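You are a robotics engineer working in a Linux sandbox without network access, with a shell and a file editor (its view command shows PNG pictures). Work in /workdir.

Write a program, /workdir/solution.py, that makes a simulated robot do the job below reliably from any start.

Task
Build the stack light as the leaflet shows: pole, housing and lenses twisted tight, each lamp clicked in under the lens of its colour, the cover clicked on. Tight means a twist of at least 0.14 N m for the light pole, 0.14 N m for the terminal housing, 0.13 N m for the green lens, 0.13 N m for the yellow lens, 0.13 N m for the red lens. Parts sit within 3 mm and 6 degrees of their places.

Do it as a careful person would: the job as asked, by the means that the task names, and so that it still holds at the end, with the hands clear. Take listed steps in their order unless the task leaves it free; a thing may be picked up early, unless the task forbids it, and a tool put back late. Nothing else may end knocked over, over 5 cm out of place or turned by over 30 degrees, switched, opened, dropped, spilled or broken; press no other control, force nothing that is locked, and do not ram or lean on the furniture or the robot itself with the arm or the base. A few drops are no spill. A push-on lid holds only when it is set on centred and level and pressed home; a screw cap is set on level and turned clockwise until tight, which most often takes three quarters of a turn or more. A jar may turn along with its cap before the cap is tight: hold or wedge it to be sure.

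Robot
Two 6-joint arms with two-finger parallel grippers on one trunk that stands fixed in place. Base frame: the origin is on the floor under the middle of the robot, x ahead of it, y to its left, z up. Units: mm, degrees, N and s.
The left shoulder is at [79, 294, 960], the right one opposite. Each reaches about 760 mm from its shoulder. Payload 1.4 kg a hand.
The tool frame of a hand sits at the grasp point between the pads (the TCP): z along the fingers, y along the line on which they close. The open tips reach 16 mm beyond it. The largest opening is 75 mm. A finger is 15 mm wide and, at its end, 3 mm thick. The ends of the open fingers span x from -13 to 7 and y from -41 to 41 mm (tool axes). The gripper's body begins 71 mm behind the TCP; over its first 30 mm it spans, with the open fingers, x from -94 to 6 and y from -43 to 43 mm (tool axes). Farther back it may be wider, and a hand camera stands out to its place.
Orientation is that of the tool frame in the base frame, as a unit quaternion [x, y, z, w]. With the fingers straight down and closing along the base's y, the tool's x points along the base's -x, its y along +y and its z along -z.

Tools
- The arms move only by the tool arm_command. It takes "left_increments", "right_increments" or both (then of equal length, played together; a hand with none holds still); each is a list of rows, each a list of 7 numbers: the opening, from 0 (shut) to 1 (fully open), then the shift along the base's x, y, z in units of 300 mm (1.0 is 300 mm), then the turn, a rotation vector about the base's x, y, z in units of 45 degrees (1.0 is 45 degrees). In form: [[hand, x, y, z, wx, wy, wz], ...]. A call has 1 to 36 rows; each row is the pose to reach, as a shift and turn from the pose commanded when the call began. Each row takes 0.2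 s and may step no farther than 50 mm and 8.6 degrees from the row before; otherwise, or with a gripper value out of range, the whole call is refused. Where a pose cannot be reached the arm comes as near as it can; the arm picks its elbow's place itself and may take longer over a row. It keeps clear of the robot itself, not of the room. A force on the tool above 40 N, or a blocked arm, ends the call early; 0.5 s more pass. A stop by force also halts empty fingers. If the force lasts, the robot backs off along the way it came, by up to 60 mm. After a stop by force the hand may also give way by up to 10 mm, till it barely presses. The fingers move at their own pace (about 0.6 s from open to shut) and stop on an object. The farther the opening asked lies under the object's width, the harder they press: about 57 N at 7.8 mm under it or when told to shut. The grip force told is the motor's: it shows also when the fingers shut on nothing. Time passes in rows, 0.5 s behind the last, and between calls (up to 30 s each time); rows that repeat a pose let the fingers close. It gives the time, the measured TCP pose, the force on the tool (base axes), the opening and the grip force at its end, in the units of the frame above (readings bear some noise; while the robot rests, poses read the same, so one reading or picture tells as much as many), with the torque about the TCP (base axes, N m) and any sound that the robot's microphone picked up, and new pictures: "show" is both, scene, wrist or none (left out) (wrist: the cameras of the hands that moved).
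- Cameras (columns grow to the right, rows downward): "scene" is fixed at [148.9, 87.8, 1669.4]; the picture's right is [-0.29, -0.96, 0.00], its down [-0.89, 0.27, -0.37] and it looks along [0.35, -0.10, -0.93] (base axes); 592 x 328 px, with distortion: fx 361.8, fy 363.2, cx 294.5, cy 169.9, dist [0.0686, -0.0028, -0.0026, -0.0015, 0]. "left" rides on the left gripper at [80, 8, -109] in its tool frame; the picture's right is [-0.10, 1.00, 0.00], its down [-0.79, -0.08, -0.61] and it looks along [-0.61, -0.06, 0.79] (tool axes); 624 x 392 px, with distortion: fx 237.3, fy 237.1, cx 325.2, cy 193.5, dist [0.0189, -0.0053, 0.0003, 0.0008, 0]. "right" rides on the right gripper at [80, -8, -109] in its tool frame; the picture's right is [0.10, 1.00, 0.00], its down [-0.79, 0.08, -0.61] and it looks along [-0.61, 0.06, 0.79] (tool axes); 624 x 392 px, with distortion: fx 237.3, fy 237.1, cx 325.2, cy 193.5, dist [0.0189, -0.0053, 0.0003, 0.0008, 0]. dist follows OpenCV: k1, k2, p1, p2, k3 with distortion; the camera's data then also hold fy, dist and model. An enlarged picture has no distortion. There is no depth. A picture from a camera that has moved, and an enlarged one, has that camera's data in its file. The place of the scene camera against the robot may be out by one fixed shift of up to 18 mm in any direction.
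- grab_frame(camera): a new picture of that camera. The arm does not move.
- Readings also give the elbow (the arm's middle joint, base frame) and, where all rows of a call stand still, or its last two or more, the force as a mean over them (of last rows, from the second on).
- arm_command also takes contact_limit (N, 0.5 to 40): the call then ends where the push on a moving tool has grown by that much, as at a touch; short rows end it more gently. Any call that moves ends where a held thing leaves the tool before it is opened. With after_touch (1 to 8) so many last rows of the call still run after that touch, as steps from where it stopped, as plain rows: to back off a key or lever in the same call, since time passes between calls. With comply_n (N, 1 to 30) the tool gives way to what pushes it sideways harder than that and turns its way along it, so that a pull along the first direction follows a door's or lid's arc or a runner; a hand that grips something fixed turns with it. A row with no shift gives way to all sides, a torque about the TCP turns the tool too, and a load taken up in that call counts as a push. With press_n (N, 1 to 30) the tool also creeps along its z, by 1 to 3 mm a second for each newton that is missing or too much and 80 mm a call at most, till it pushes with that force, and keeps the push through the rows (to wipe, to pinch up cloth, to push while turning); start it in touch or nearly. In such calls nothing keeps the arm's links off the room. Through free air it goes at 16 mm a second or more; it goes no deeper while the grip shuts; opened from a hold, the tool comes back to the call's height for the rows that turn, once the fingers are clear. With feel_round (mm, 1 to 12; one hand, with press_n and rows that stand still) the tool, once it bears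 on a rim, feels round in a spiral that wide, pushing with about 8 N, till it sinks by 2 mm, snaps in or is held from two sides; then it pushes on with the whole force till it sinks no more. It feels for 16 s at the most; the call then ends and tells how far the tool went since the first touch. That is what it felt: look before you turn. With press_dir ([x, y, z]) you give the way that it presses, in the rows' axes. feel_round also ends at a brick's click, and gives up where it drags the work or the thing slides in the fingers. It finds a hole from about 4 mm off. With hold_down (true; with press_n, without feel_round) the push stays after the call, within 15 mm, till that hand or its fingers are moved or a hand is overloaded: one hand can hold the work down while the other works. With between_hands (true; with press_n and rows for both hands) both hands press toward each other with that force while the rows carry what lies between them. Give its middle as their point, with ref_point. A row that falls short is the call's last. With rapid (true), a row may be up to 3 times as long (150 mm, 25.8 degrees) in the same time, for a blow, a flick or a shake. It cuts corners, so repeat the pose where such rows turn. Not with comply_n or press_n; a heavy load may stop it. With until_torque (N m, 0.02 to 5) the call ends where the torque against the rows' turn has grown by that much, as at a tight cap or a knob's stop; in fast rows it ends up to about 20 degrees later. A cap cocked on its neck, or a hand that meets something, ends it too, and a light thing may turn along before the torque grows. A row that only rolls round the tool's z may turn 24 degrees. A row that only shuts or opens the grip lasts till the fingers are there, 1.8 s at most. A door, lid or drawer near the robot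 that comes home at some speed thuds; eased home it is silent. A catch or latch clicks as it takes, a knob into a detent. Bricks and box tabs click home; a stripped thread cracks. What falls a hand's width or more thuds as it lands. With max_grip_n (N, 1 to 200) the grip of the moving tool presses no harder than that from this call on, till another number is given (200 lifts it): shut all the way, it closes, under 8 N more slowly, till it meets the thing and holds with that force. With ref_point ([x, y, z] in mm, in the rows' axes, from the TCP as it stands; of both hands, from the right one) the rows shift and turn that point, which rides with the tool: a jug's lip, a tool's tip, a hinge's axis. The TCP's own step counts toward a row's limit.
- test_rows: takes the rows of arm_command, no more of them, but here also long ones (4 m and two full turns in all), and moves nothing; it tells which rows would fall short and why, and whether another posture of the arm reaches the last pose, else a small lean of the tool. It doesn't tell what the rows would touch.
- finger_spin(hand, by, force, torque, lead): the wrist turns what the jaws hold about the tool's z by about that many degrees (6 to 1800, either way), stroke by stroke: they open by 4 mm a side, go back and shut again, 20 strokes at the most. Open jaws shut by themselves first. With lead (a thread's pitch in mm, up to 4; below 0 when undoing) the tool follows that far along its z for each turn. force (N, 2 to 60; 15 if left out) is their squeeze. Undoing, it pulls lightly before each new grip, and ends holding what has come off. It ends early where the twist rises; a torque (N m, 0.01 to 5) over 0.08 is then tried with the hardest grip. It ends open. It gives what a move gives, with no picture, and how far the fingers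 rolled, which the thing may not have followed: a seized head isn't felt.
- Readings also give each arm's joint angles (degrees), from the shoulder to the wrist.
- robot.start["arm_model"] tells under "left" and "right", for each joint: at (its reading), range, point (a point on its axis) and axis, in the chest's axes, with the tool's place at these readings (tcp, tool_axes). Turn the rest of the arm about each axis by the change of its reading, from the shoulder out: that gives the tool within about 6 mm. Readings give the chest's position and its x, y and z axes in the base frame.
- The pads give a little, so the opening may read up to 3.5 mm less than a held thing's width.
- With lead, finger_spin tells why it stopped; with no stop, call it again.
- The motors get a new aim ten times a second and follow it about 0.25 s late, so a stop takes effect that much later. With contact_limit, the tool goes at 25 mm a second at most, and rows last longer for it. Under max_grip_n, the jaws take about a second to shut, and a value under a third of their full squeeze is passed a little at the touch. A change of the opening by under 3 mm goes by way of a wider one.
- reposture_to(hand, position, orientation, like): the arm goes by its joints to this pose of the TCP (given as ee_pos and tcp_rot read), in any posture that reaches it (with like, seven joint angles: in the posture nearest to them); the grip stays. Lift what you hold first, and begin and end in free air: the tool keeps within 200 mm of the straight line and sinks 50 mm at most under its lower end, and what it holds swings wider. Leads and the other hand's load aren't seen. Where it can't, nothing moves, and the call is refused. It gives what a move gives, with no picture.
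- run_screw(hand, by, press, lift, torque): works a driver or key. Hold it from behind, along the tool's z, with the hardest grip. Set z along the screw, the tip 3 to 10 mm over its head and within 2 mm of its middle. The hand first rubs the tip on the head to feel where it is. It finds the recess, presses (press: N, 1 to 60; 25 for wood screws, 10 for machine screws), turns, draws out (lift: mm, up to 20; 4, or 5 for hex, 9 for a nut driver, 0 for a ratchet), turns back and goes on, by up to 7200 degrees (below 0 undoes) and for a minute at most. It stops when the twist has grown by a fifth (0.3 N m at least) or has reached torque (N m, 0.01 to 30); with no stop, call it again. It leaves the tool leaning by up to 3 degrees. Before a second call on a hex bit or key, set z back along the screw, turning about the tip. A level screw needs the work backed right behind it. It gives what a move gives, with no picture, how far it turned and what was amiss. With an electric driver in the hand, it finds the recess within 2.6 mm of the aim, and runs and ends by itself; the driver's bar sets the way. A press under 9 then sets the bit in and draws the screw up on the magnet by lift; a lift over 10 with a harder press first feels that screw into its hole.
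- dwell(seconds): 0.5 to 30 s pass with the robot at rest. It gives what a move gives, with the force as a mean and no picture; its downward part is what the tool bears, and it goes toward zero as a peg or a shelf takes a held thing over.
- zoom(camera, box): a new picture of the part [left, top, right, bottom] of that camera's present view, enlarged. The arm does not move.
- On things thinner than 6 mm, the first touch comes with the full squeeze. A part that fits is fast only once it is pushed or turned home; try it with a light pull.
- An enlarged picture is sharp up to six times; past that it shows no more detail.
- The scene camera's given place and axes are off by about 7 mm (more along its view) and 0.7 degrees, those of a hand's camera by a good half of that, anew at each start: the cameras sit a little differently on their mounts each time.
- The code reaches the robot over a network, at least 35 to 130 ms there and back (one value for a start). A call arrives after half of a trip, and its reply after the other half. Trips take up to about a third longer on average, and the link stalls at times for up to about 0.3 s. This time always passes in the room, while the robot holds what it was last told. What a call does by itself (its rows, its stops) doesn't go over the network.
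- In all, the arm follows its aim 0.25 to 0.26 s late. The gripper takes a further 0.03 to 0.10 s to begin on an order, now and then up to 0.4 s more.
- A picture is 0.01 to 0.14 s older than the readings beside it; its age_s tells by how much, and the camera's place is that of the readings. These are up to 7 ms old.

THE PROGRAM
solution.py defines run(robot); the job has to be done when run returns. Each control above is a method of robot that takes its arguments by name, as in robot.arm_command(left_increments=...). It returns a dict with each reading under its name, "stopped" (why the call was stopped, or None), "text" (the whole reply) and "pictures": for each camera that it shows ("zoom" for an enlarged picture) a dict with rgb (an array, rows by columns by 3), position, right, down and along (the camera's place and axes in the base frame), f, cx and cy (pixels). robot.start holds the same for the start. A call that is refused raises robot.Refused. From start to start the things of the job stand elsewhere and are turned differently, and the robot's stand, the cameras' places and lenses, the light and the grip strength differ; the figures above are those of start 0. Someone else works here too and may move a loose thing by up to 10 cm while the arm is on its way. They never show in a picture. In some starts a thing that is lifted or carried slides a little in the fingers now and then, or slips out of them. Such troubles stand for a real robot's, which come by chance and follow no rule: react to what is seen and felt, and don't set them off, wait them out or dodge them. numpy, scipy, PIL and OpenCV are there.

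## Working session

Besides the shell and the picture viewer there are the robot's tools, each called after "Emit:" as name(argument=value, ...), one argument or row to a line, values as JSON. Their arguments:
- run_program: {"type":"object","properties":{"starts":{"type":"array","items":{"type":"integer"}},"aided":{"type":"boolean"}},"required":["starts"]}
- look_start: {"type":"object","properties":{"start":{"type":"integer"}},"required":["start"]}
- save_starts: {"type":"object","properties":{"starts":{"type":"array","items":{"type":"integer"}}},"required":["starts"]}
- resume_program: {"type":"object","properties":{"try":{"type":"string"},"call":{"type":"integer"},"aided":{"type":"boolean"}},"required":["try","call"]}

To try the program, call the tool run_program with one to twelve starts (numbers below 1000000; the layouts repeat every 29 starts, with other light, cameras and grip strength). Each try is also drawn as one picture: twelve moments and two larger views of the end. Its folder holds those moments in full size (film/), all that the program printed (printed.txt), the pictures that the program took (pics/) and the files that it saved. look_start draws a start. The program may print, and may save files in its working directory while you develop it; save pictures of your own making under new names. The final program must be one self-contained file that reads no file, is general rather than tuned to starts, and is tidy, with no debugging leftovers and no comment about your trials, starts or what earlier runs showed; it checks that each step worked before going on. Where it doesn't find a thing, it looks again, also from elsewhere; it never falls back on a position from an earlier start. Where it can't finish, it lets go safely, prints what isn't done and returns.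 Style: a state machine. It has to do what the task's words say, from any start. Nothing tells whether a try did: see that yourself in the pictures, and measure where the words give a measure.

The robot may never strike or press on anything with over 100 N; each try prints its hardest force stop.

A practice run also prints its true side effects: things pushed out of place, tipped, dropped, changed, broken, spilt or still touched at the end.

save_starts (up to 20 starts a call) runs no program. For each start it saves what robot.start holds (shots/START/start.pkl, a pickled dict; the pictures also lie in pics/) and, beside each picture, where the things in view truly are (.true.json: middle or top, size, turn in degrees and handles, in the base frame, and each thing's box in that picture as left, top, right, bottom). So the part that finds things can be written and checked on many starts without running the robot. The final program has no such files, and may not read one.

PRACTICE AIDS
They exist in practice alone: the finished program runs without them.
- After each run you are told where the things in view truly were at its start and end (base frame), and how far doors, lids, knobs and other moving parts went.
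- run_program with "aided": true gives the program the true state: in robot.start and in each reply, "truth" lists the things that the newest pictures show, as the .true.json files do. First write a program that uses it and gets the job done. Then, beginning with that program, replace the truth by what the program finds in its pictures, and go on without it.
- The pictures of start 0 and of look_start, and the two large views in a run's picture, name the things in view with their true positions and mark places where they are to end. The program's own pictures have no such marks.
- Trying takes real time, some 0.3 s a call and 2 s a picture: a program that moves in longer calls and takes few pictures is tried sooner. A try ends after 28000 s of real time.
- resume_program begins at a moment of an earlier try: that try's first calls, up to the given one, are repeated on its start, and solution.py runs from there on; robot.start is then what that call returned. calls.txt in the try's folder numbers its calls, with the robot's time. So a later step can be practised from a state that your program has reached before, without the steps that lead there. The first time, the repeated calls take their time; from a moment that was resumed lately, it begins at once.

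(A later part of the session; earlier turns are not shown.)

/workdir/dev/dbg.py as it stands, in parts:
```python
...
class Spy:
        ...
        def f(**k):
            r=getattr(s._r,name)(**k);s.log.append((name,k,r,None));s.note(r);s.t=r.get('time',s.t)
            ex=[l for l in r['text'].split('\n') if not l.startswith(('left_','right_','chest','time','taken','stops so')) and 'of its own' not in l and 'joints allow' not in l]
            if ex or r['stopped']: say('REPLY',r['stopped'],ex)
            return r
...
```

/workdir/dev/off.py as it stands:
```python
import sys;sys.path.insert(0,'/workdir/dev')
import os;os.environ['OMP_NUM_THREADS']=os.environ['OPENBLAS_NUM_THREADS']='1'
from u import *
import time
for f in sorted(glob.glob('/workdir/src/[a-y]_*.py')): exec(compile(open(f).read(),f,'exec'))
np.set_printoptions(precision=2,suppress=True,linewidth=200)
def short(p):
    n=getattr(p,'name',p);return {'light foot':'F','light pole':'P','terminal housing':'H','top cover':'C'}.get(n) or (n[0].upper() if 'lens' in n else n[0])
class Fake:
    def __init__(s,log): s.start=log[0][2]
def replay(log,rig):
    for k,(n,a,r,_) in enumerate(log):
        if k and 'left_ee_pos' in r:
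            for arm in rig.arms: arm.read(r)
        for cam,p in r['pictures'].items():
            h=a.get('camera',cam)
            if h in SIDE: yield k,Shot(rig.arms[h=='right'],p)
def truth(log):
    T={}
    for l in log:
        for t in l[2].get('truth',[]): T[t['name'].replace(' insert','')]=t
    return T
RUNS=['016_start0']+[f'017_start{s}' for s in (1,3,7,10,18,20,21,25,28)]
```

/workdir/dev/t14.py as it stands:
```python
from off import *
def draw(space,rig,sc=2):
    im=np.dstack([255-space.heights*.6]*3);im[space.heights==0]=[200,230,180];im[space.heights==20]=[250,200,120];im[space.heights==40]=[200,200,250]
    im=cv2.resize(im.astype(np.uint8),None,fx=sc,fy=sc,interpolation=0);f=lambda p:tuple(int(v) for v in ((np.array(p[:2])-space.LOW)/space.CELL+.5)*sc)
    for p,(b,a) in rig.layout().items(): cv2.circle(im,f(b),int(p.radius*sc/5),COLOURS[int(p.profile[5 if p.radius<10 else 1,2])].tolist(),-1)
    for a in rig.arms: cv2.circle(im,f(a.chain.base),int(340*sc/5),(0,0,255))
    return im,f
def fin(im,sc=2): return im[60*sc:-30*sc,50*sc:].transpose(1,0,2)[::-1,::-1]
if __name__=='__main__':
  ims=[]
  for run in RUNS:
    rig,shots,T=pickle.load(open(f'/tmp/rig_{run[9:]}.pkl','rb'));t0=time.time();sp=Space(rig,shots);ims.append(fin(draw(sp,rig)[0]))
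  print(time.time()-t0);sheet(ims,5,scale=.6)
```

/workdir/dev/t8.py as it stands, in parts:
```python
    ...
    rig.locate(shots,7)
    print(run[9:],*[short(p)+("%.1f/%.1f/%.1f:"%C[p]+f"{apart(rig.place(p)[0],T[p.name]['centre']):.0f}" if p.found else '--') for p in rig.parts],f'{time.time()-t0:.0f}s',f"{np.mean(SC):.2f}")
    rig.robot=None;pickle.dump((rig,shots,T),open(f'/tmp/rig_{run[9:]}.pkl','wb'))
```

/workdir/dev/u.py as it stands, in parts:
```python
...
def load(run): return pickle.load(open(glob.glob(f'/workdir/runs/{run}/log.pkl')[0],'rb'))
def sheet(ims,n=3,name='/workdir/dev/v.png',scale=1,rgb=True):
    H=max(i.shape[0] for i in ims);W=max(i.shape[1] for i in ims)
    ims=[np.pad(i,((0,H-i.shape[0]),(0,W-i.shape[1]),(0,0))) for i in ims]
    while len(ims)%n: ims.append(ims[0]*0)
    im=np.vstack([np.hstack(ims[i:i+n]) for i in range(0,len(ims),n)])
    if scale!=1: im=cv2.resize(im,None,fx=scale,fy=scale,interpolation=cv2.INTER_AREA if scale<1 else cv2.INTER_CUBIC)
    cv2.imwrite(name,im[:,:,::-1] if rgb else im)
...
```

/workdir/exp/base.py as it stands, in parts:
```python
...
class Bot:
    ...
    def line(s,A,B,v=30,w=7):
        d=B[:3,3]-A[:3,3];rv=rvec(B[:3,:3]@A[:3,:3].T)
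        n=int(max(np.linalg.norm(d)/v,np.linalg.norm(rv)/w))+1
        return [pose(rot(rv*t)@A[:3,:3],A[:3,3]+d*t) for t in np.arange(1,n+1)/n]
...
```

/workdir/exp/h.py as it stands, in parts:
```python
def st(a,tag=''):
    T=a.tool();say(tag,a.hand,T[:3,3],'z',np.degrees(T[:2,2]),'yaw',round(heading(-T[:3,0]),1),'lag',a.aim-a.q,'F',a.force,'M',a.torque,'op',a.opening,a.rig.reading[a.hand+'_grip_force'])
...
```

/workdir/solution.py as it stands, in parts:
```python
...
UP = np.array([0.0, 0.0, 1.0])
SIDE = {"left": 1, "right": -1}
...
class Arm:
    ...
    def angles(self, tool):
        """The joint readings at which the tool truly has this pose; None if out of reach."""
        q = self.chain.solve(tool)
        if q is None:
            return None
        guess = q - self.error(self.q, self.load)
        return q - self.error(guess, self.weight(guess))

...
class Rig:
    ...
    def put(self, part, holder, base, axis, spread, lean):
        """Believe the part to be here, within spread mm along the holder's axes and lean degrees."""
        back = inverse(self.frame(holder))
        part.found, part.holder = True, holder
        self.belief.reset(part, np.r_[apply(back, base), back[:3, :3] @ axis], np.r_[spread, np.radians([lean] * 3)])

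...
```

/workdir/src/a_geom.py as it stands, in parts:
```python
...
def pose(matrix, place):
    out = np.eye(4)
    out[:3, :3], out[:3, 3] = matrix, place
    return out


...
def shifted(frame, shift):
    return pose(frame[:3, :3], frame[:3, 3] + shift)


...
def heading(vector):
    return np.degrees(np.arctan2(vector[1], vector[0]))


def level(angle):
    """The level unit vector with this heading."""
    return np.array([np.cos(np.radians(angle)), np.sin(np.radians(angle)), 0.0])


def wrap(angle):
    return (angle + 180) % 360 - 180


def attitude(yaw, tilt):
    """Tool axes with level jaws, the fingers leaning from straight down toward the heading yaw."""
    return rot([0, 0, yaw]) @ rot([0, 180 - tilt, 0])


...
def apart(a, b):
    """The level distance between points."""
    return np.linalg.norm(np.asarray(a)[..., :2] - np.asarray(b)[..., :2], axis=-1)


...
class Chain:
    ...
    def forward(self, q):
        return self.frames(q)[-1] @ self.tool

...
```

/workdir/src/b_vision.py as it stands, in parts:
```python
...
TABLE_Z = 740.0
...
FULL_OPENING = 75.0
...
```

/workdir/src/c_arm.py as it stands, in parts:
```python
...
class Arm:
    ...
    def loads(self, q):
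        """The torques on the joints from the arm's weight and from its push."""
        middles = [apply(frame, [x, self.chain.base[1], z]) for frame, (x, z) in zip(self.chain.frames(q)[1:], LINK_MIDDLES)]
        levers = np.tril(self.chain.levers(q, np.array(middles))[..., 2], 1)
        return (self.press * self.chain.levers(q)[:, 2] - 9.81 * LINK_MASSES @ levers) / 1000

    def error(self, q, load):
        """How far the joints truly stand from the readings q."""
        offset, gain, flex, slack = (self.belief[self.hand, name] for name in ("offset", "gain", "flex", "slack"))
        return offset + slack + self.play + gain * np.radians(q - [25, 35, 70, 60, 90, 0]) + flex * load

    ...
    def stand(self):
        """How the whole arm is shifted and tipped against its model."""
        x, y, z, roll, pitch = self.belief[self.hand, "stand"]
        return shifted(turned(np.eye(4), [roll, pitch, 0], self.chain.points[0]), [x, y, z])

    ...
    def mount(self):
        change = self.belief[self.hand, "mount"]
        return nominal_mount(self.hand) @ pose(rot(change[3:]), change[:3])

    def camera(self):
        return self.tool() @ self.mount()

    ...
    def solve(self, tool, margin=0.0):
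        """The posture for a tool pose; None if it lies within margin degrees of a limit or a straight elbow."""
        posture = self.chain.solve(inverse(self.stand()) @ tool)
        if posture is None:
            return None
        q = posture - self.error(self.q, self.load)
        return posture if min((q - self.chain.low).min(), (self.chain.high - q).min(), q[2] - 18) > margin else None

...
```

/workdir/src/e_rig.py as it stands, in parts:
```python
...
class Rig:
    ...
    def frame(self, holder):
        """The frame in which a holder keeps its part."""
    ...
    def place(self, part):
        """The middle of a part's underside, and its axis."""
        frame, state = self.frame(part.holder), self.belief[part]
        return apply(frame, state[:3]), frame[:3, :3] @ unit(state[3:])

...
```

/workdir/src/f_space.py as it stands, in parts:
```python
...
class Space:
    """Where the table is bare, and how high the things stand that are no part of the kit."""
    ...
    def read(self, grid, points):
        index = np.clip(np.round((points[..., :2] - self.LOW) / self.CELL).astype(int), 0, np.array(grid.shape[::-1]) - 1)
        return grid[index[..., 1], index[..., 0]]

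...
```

View /workdir/dev/v.png

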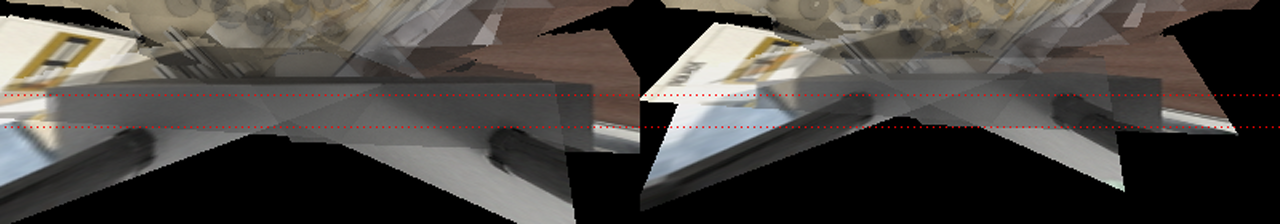

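```bash
cd /workdir; cat > src/g_plan.py <<'E'


# Balls (x, y, z, radius) that fill a finger and the rest of a hand in tool axes, and the links at the rest angles.
FINGER_BALLS = np.array([(4, 1, 13, 3), (-5, 1, 13, 3)] + [(x, 2, 2, 3.5) for x in (5, -5, -15)]
                        + [(x, 3, -12, 4) for x in (5, -10, -26)] + [(x, 6, -28, 7) for x in (2, -18, -38)]
                        + [(x, 11, -50, 12) for x in (-2, -22, -42, -62)])
HAND_BALLS = np.array([(x, y, -76, 17) for x in (-84, -58, -32, -5) for y in (-46, -16, 16, 46)]
                      + [(-47, 0, z, 33) for z in (-110, -140)]
                      + [(-90, 0, -100, 16), (81, 0, -120, 21), (50, 0, -123, 10), (20, 0, -123, 10)])
LINK_BALLS = {2: [(x, 0, 1284, 42) for x in (130, 180, 230, 280)], 3: [(325, 0, 1284, 48), (399, 0, 1345, 45)],
              4: [(399, 0, 1284, 38)]}
SHELF_EDGE, SHELF_TOP = 180, 865
CRUISE_Z = 1060  # clears all that stands on the table, the finished light included
HOVER = 70

Grasp = namedtuple("Grasp", "arm yaw tilt postures")
Transfer = namedtuple("Transfer", "part pick drop spot")
Stroke = namedtuple("Stroke", "arm tilt first last postures")


def grip_pose(part, base, yaw, tilt):
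    """The tool pose that holds an upright part."""
    axes, beyond = attitude(yaw, tilt), min(part.height / 14, 3.5) * np.sin(np.radians(tilt))
    return pose(axes, base + UP * part.grip_height + level(yaw) * beyond - axes @ [min(tilt / 6, 5) - 1, 0, 15])


def polar_pose(arm, bearing, reach, z, yaw, tilt):
    """A tool pose relative to an arm's base; the yaw counts from the bearing."""
    return pose(attitude(bearing + yaw, tilt), arm.chain.base + level(bearing) * reach + UP * z)


def without(layout, *parts):
    return {part: place for part, place in layout.items() if part not in parts}


def cylinder_distance(points, base, axis, radius, height):
    along = (points - base) @ axis
    across = np.sqrt(np.maximum(np.square(points - base).sum(-1) - along ** 2, 0))
    return np.hypot(np.maximum(across - radius, 0), np.maximum(abs(along - height / 2) - height / 2, 0))


class Planner:
    """Chooses the building site, grasps, places to set things down, lookouts and the ways between them."""

    def __init__(self, rig, space):
        self.rig, self.space, self.site = rig, space, None

    def balls(self, arm, postures, opening, load=None):
        """The centres of the balls that fill an arm and its load in each of some postures, and their radii."""
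        frames, fingers = arm.stand() @ arm.chain.frames(np.array(postures)), FINGER_BALLS + [0, opening / 2, 0, 0]
        hand = [HAND_BALLS, fingers, fingers * [1, -1, 1, 1]]
        if load:
            base, axis = self.rig.belief[load].reshape(2, 3)
            hand.append(np.r_[base + axis * load.height / 2, np.hypot(load.radius, load.height / 2)])
        groups = [(frames[5] @ arm.chain.tool, np.vstack(hand))]
        groups += [(frames[link], np.add(balls, [0, arm.chain.base[1], 0, 0])) for link, balls in LINK_BALLS.items()]
        centres = [balls[:, :3] @ frame[:, :3, :3].swapaxes(1, 2) + frame[:, None, :3, 3] for frame, balls in groups]
        return np.concatenate(centres, axis=1), np.concatenate([balls[:, 3] for _, balls in groups])

    def distance(self, points, layout):
        """How far points are from the table, the robot's trunk, foreign things and the parts of a layout."""
        gaps = [points[..., 2] - TABLE_Z + 10, self.space.distance(points),
                np.hypot(np.maximum(points[..., 0] - SHELF_EDGE, 0), np.maximum(points[..., 2] - SHELF_TOP, 0))]
        gaps += [cylinder_distance(points, arm.chain.base + UP * SHELF_TOP, UP, 75, 145) for arm in self.rig.arms]
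        gaps += [cylinder_distance(points, *place, part.radius, part.height) for part, place in layout.items()]
        return np.min(gaps, axis=0)

    def clearance(self, arm, postures, layout, opening=FULL_OPENING, load=None, partner=None):
        """The free room around an arm in each of some postures; partner gives postures of the other arm."""
        centres, radii = self.balls(arm, postures, opening, load)
        gaps = self.distance(centres, layout)
        if partner is not None:
            others, sizes = self.balls(self.rig.other(arm), partner, FULL_OPENING)
            for each in others:
                gaps = np.minimum(gaps, (np.linalg.norm(centres[:, :, None] - each, axis=3) - sizes).min(2) - 25)
        return (gaps - radii).min(1)

    def route(self, arm, goal, load=None):
        """The postures through which an arm gets safely to a goal posture; None if there is no way."""
        start, layout, partner = arm.posture(), self.rig.layout(), [self.rig.other(arm).posture()]
        ends = np.array([arm.tool(posture)[:3, 3] for posture in (start, goal)])
        bearings, reaches = [arm.bearing(end) for end in ends], np.clip(apart(ends, arm.chain.base), 300, 460)
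        up, over, down = (arm.solve(polar_pose(arm, np.dot(bearings, mix), reaches @ mix, CRUISE_Z, 0, 38))
                          for mix in ([1, 0], [0.5, 0.5], [0, 1]))
        rise, sink = (arm.solve(shifted(arm.tool(posture), UP * 110)) for posture in (start, goal))
        best, best_slack = None, -np.inf
        for vias in ([], [sink], [rise], [rise, sink], [over], [up], [down], [up, sink], [rise, down], [up, down],
                     [rise, up, down], [up, down, sink], [rise, up, down, sink]):
            way = [start] + [via for via in vias if via is not None] + [goal]
            postures = np.vstack([np.linspace(a, b, 2 + int(abs(a - b).max() / 2.5)) for a, b in zip(way, way[1:])])
            room = self.clearance(arm, postures, layout, max(arm.opening, arm.grip), load, partner)
            track = arm.chain.forward(postures)[:, :3, 3]
            wanted = np.min([room[k] - 3 + 0.2 * np.linalg.norm(track - track[k], axis=1) for k in (0, -1)], axis=0)
            slack = (room - np.clip(wanted, min(room[0], 3) - 3, 25)).min()
            if slack >= 0:
                return way[1:]
            if slack > best_slack and room.min() > min(room[0] - 3, 2):
                best, best_slack = way[1:], slack
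        return best

    def grasp(self, arm, part, base, layout, tilts=(25, 33, 16, 41, 8, 48, 0, 54, 59)):
        """How an arm can come down on the part standing at base, or set it there; None if it cannot."""
        options = sorted((abs(tilt - 26) / 8 + abs(turn) / 25, tilt, turn) for tilt in tilts for turn in range(-96, 97, 12))
        best, best_merit = None, -np.inf
        for cost, tilt, turn in options:
            if 11 - cost <= best_merit:
                break
            yaw = arm.bearing(base) + turn
            tool, postures = grip_pose(part, base, yaw, tilt), []
            for lift in (0, HOVER / 2, HOVER):
                postures.append(arm.solve(shifted(tool, UP * lift), 2))
                if postures[-1] is None:
                    break
            else:
                room = self.clearance(arm, postures, without(layout, part), part.opening).min()
                if room > 3 and min(room, 11) - cost > best_merit:
                    best, best_merit = Grasp(arm, yaw, tilt, postures), min(room, 11) - cost
        return best

    def grasps(self, part, layout):
        found = [self.grasp(arm, part, layout[part][0], layout) for arm in self.rig.arms]
        return sorted((grasp for grasp in found if grasp), key=lambda grasp: abs(grasp.tilt - 26))

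    def stroke(self, part, base, layout):
        """The widest clockwise turn that a hand can give a part of the light in one grip."""
        for tilt, arm in itertools.product((0, 8, 16, 24), sorted(self.rig.arms, key=lambda arm: apart(arm.chain.base, base))):
            bearing, postures = arm.bearing(base), {}
            for way in (1, -1):
                for turn in range(0, 106 * way, 15 * way):
                    posture = arm.solve(grip_pose(part, base, bearing + turn, tilt), 2.5)
                    if posture is None or self.clearance(arm, [posture], without(layout, part), part.opening)[0] < 6:
                        break
                    postures[bearing + turn] = posture
            if len(postures) > 6:
                return Stroke(arm, tilt, max(postures), min(postures), list(postures.values()))
        return None

    def lookout(self, arm, target, across, partner):
        """A posture from which an arm's camera sees a point, if possible at right angles to a heading."""
        layout, bearing = self.rig.layout(), arm.bearing(target)
        options = sorted((distance / 100 + rise / 25 + abs(turn) / 60 + 4 * (level(bearing + turn) @ level(across)) ** 2,
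                          distance, rise, bearing + turn)
                         for distance in (250, 300, 360, 440, 540) for rise in (14, 25, 36) for turn in range(-60, 61, 15))
        for _, distance, rise, yaw in options:
            eye = target + distance * (np.sin(np.radians(rise)) * UP - np.cos(np.radians(rise)) * level(yaw))
            axes = attitude(yaw, 56 - rise)
            posture = arm.solve(pose(axes, eye - axes @ arm.mount()[:3, 3]), 3)
            if (posture is not None and self.space.distance(np.linspace(eye, target, 20)).min() > 10
                    and self.clearance(arm, [posture], layout, partner=partner)[0] > 22):
                return posture
        return None

    def seat(self, part):
        return self.site + UP * part.storey

    def future(self, part, layout):
        """The layout as it will be when the part's turn comes."""
        earlier = self.rig.parts[:self.rig.parts.index(part)]
        return {**layout, **{each: (self.seat(each), UP) for each in earlier}}

    def loose(self):
        return [part for part in self.rig.parts if part.found and part.holder is None and not part.fast]

    def direct(self, part, layout):
        """A transfer that takes the part to its seat in one grip; None if there is none."""
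        for arm in sorted(self.rig.arms, key=lambda arm: apart(arm.chain.base, self.site)):
            pick = self.grasp(arm, part, layout[part][0], layout)
            if pick and (pick.tilt <= 41 or not part.under):
                drop = self.grasp(arm, part, self.seat(part), layout, [pick.tilt])
                if drop:
                    return Transfer(part, pick, drop, None if part.under else self.site)
        return None

    def cut_off(self, part, layout):
        """Whether the light, grown to this part's turn, would itself bar the way to it."""
        return not self.grasps(part, self.future(part, {part: layout[part]}))

    def in_the_way(self, layout):
        foot = self.rig.parts[0]
        return [part for part in self.loose() if part is not foot
                and apart(layout[part][0], self.site) < foot.radius + part.radius + 18]

    def workable(self):
        """What it costs to twist the lowest and the highest thread at the site; infinite if it can't be done."""
        threaded = [part for part in self.rig.parts if part.torque]
        strokes = [self.stroke(part, self.seat(part), {}) for part in (threaded[0], threaded[1], threaded[-1])]
        return sum(stroke.tilt / 5 + (210 + stroke.last - stroke.first) / 60 if stroke else np.inf for stroke in strokes)

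    def choose_site(self):
        """Pick the place for the foot: near one arm, in sight of the other, with little to clear away."""
        foot, layout = self.rig.parts[0], self.rig.layout()
        spots = np.vstack([layout[foot][0], self.space.spots(foot.radius + 12)])
        near, far = np.sort([apart(spots, arm.chain.base) for arm in self.rig.arms], axis=0)
        costs = (np.maximum(abs(near - 315) - 20, 0) / 25 + np.maximum(abs(far - 560) - 80, 0) / 60
                 + np.maximum(80 - self.space.read(self.space.margins, spots), 0) / 15)
        for part, (base, _) in without(layout, foot).items():
            costs += np.clip((110 + part.radius - apart(spots, base)) / 40, 0, 1.2)
        costs[0] -= 1
        best, best_cost, tried = None, np.inf, []
        for k in np.argsort(costs):
            if len(tried) < 30 and costs[k] < best_cost and all(apart(spots[k], other) > 25 for other in tried):
                self.site = spots[k]
                tried.append(self.site)
                cost = costs[k] + self.workable() + len(self.in_the_way(layout))
                if cost < best_cost:
                    cost += sum(self.cut_off(part, layout) for part in self.rig.parts[1:])
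                if cost < best_cost:
                    best, best_cost = self.site, cost
        self.site = best

    def set_aside(self, part, layout, lanes=()):
        """A transfer of the part to a handier spot out of some grasps' lanes, or first of a part that hems it in."""
        picks = self.grasps(part, layout)
        if not picks:
            others = [each for each in self.loose() if each is not part]
            for lane in self.grasps(part, without(layout, *others)) if len(lanes) < 3 else []:
                for other in others:
                    if self.clearance(lane.arm, lane.postures, {other: layout[other]}, part.opening).min() <= 3:
                        transfer = self.set_aside(other, layout, lanes + (lane,))
                        if transfer:
                            return transfer
            return None
        spots = self.space.spots(part.radius + 18)
        crowd = {**self.future(self.rig.parts[1], {}), **without(layout, part)}
        gaps = np.min([apart(spots, base) - other.radius for other, (base, _) in crowd.items()]
                      + [apart(spots, self.site) - (80 if part.under else 0)], axis=0) - part.radius
        reaches = np.array([apart(spots, arm.chain.base) for arm in self.rig.arms])
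        costs = np.maximum(abs(reaches - 440) - 70, 0).sum(0) / 4 - np.minimum(gaps, 70)
        fallback, tried = None, [layout[part][0]]
        for spot in spots[gaps > 20][np.argsort(costs[gaps > 20])]:
            if len(tried) > 60 or apart(spot, tried).min() < 28 or any(
                    self.clearance(lane.arm, lane.postures, {part: (spot, UP)}).min()
                    < min(self.clearance(lane.arm, lane.postures, {}).min(), 15) for lane in lanes):
                continue
            tried.append(spot)
            for pick in picks:
                drop = self.grasp(pick.arm, part, spot, layout, [pick.tilt])
                then = self.future(part, {**layout, part: (spot, UP)})
                if drop and self.direct(part, then):
                    return Transfer(part, pick, drop, spot)
                if drop and not fallback and self.grasps(part, then):
                    fallback = Transfer(part, pick, drop, spot)
        return fallback

    def next_transfer(self, part):
        """The next thing to carry so that the part gets to its seat; None if no way is found."""
        layout = self.rig.layout()
        first = self.in_the_way(layout) if not part.under else []
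        for other in first + [each for each in self.loose() if each is not part and self.cut_off(each, layout)]:
            transfer = self.set_aside(other, layout)
            if transfer:
                return transfer
        return self.direct(part, layout) or self.set_aside(part, layout)
E
cat > dev/t15.py <<'E'
# dry run of the planner on surveyed layouts
from t14 import *
def go(pl,arm,q,load=None):
    r=pl.route(arm,q,load);arm.q=q-arm.error(arm.q,arm.load);arm.load=arm.loads(arm.q);arm.q=q-arm.error(arm.q,arm.load);return '!' if r is None else ''
def park(pl,a): return go(pl,a,a.solve(polar_pose(a,15*SIDE[a.hand],280,CRUISE_Z,0,30)))
def dry(rig,sp):
    pl=Planner(rig,sp);t0=time.time();pl.choose_site();im,f=draw(sp,rig)
    if pl.site is None: return 'NO SITE',fin(im)
    out=f'site {pl.site[:2].round()} w{pl.workable():.1f} {time.time()-t0:.0f}s ';cv2.circle(im,f(pl.site),18,(255,0,0),2)
    for p in rig.parts:
        for n in range(9):
            if not p.under and apart(rig.place(p)[0],pl.site)<15: p.fast=True
            if p.fast: break
            t=pl.next_transfer(p)
            if not t: return out+' STUCK '+short(p),fin(im)
            a=t.pick.arm;o=rig.other(a);b=rig.place(t.part)[0];out+=f' {short(t.part)}{"<>"[a.hand=="right"]}{t.pick.tilt}';out+=park(pl,o);a.grip=a.opening=t.part.opening;out+=go(pl,a,t.pick.postures[-1]);rig.put(t.part,a,b+UP*HOVER,UP,[1,1,1],1);a.grip=a.opening=t.part.width
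            out+=go(pl,a,t.drop.postures[-1],t.part);a.grip=a.opening=t.part.opening
            if t.spot is not None: rig.put(t.part,None,t.spot,UP,[1,1,1],1);out+='*';cv2.line(im,f(b),f(t.spot),(255,0,255))
            else:
                rig.put(p,p.under,pl.seat(p),UP,[1,1,1],1);p.fast=True;st=pl.stroke(p,pl.seat(p),rig.layout()) if p.torque else None
                if p.torque and (not st or st.tilt or st.first-st.last<200): out+=f'[{st and (st.tilt,round(st.first-st.last))}]'
                q=pl.lookout(o,pl.seat(p)+UP*15,t.drop.yaw,t.drop.postures+(st.postures if st and st.arm is a else []))
                if q is None: out+='NOLOOK'
                else:
                    out+=go(pl,o,q);v=pl.seat(p)-o.camera()[:3,3];ang=abs(wrap(2*(heading(v)-t.drop.yaw))/2)
                    if ang<50 or np.linalg.norm(v)>400: out+=f'({ang:.0f},{np.linalg.norm(v):.0f})'
        else: return out+' LOOP',fin(im)
    return out+f' {time.time()-t0:.0f}s',fin(im)
if __name__=='__main__':
  ims=[]
  for s in sys.argv[1:] or [r[9:] for r in RUNS]:
    rig,shots,T=pickle.load(open(f'/tmp/rig_{s}.pkl','rb'));out,im=dry(rig,Space(rig,shots));print(s,out);ims.append(im)
  sheet(ims,5,scale=.6)
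E
python3 dev/t15.py
```

```text
0 site [333. 152.] w0.0 0s  P<25 H<25 g<33 G>33 y<25 Y<25 r<33 R<25 C<25 1s
1 site [300. 120.] w0.0 0s  F<25* P<48* P<25(86,447) H<25 g<25 G>25! y>48!* y<25 Y<25 r<25 R<33 C<25 3s
3 site [330.  90.] w-0.0 2s  F<48* P<25(78,446) H<25 g>25! G<33 y<25 Y<25 r>25 R<16 C<33 4s
7 site [300. -60.] w0.0 1s  F>25* P>25(86,447) H>41 g>25 G>25 y>25 Y<41! r>25 R<33! C>25 2s
10 site [315. 150.] w0.0 0s  F<25* P<33(88,447) H<25 g<25 G<25 y<25 Y<0 r>41! R>41!! C<25 3s
18 site [300. 165.] w0.0 2s  F<25* P<25(79,447) H<25 g<41 G<25 y<33 Y<25 r<41 R<25 C<8 4s
20 site [ 420. -375.] w0.0 2s  F>25* P>33 H<25* H>25 g>41 G>25 y>25 Y<33* Y>25 r>25 R<54* R>25 C<33* C>25 3s
21 site [330. 285.] w0.0 1s  F>48* P<25 H<25 g<25 G<25 y<25 Y<25 r<0* r<25 R<33 C<25 3s
25 site [375. 405.] w0.0 1s  F<25!* P<33 H<25 g<25 G<41 y<41 Y<25 r<33 R<33 C<25(47,364) 3s
28 site [315.  90.] w0.0 0s  F<25* P<25(81,447) H<25 g<25 G>25! y<25 Y>25 r>54* r<25 R<48* R<25 C<33 3s
```

```bash
cd /workdir; cat > dev/t16.py <<'E'
import t15
from t15 import *
g0=t15.go
def go(pl,arm,q,load=None):
    if pl.route(arm,q,load) is None:
        lay=pl.rig.layout();P=[arm.posture(),q];print(arm.hand,arm.tool()[:3,3],arm.tool(q)[:3,3],pl.clearance(arm,P,lay,arm.opening,load),pl.clearance(arm,P,lay,arm.opening,load,[pl.rig.other(arm).posture()]),pl.rig.other(arm).tool()[:3,3])
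        for b in(arm.bearing(arm.tool(q)[:3,3]),arm.bearing(pl.site)):
          for r in(300,460):
            u=arm.solve(polar_pose(arm,b,r,CRUISE_Z,0,38));print('  ',r,u,pl.clearance(arm,[u],lay,arm.opening,load),pl.clearance(arm,[u],lay,arm.opening,load,[pl.rig.other(arm).posture()]))
    return g0(pl,arm,q,load)
t15.go=go
for s in('1','7','25'):
    rig,shots,T=pickle.load(open(f'/tmp/rig_{s}.pkl','rb'));dry(rig,Space(rig,shots))
E
python3 dev/t16.py
```

```text
left [ 330.49  372.59 1060.03] [148.45 222.94 993.14] [114.93  26.71] [93.87 26.71] [299.01 118.24 946.89]
   300 [ 39.28 -14.79 105.23  52.35  88.4   -1.07] [107.83] [-74.12]
   460 [40.   20.9  68.03 53.85 88.84 -0.49] [187.85] [-61.42]
   300 [ 35.25 -14.68 105.19  52.32  88.56  -0.95] [107.83] [-71.83]
   460 [35.9  21.03 67.91 53.88 88.95 -0.44] [187.73] [-49.65]
left [148.45 222.94 993.14] [ 330.48  372.59 1060.02] [ 26.7  114.93] [26.7  93.87] [299.01 118.24 946.89]
   300 [-13.99 -14.41 105.1   52.27  90.84   0.63] [107.83] [97.3]
   460 [-14.39  21.34  67.68  53.93  90.59   0.31] [60.66] [60.66]
   300 [ 35.25 -14.68 105.19  52.32  88.56  -0.95] [107.83] [-71.83]
   460 [35.9  21.03 67.91 53.88 88.95 -0.44] [187.73] [-49.65]
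right [ 330.5  -372.44 1060.  ] [143.18 -95.88 952.73] [114.9   63.54] [114.9   31.95] [297.42 -56.29 991.94]
   300 [ 68.75 -17.16 106.23  53.4   89.93   1.22] [107.79] [-30.16]
   460 [68.38 18.11 70.97 53.4  89.7   0.92] [147.22] [-83.78]
   300 [ 45.73 -17.43 106.63  53.56  90.01   0.93] [103.64] [-55.97]
   460 [45.43 17.74 71.85 53.16 89.83  0.69] [141.66] [-57.35]
right [ 330.5  -372.44 1060.  ] [ 107.39 -164.36 1013.25] [114.9   24.11] [114.9   24.11] [ 298.31  -57.63 1038.75]
   300 [ 71.68 -17.12 106.17  53.38  89.92   1.24] [107.79] [-12.92]
   460 [71.3  18.16 70.84 53.43 89.69  0.94] [127.07] [-91.69]
   300 [ 45.73 -17.43 106.63  53.56  90.01   0.93] [58.66] [-53.15]
   460 [45.43 17.74 71.85 53.16 89.83  0.69] [95.66] [-75.99]
left [472.88  62.79 839.39] [372.59 404.14 839.43] [37.12 47.24] [37.12 47.24] [ 330.32 -372.5  1060.03]
   300 [-16.06 -14.42 104.74  52.42  91.68   1.69] [107.82] [107.82]
   460 [-17.    21.35  67.14  54.23  91.11   0.95] [68.62] [68.62]
   300 [-16.07 -14.42 104.74  52.42  91.68   1.69] [107.82] [107.82]
   460 [-17.01  21.35  67.14  54.23  91.11   0.95] [68.62] [68.62]
```

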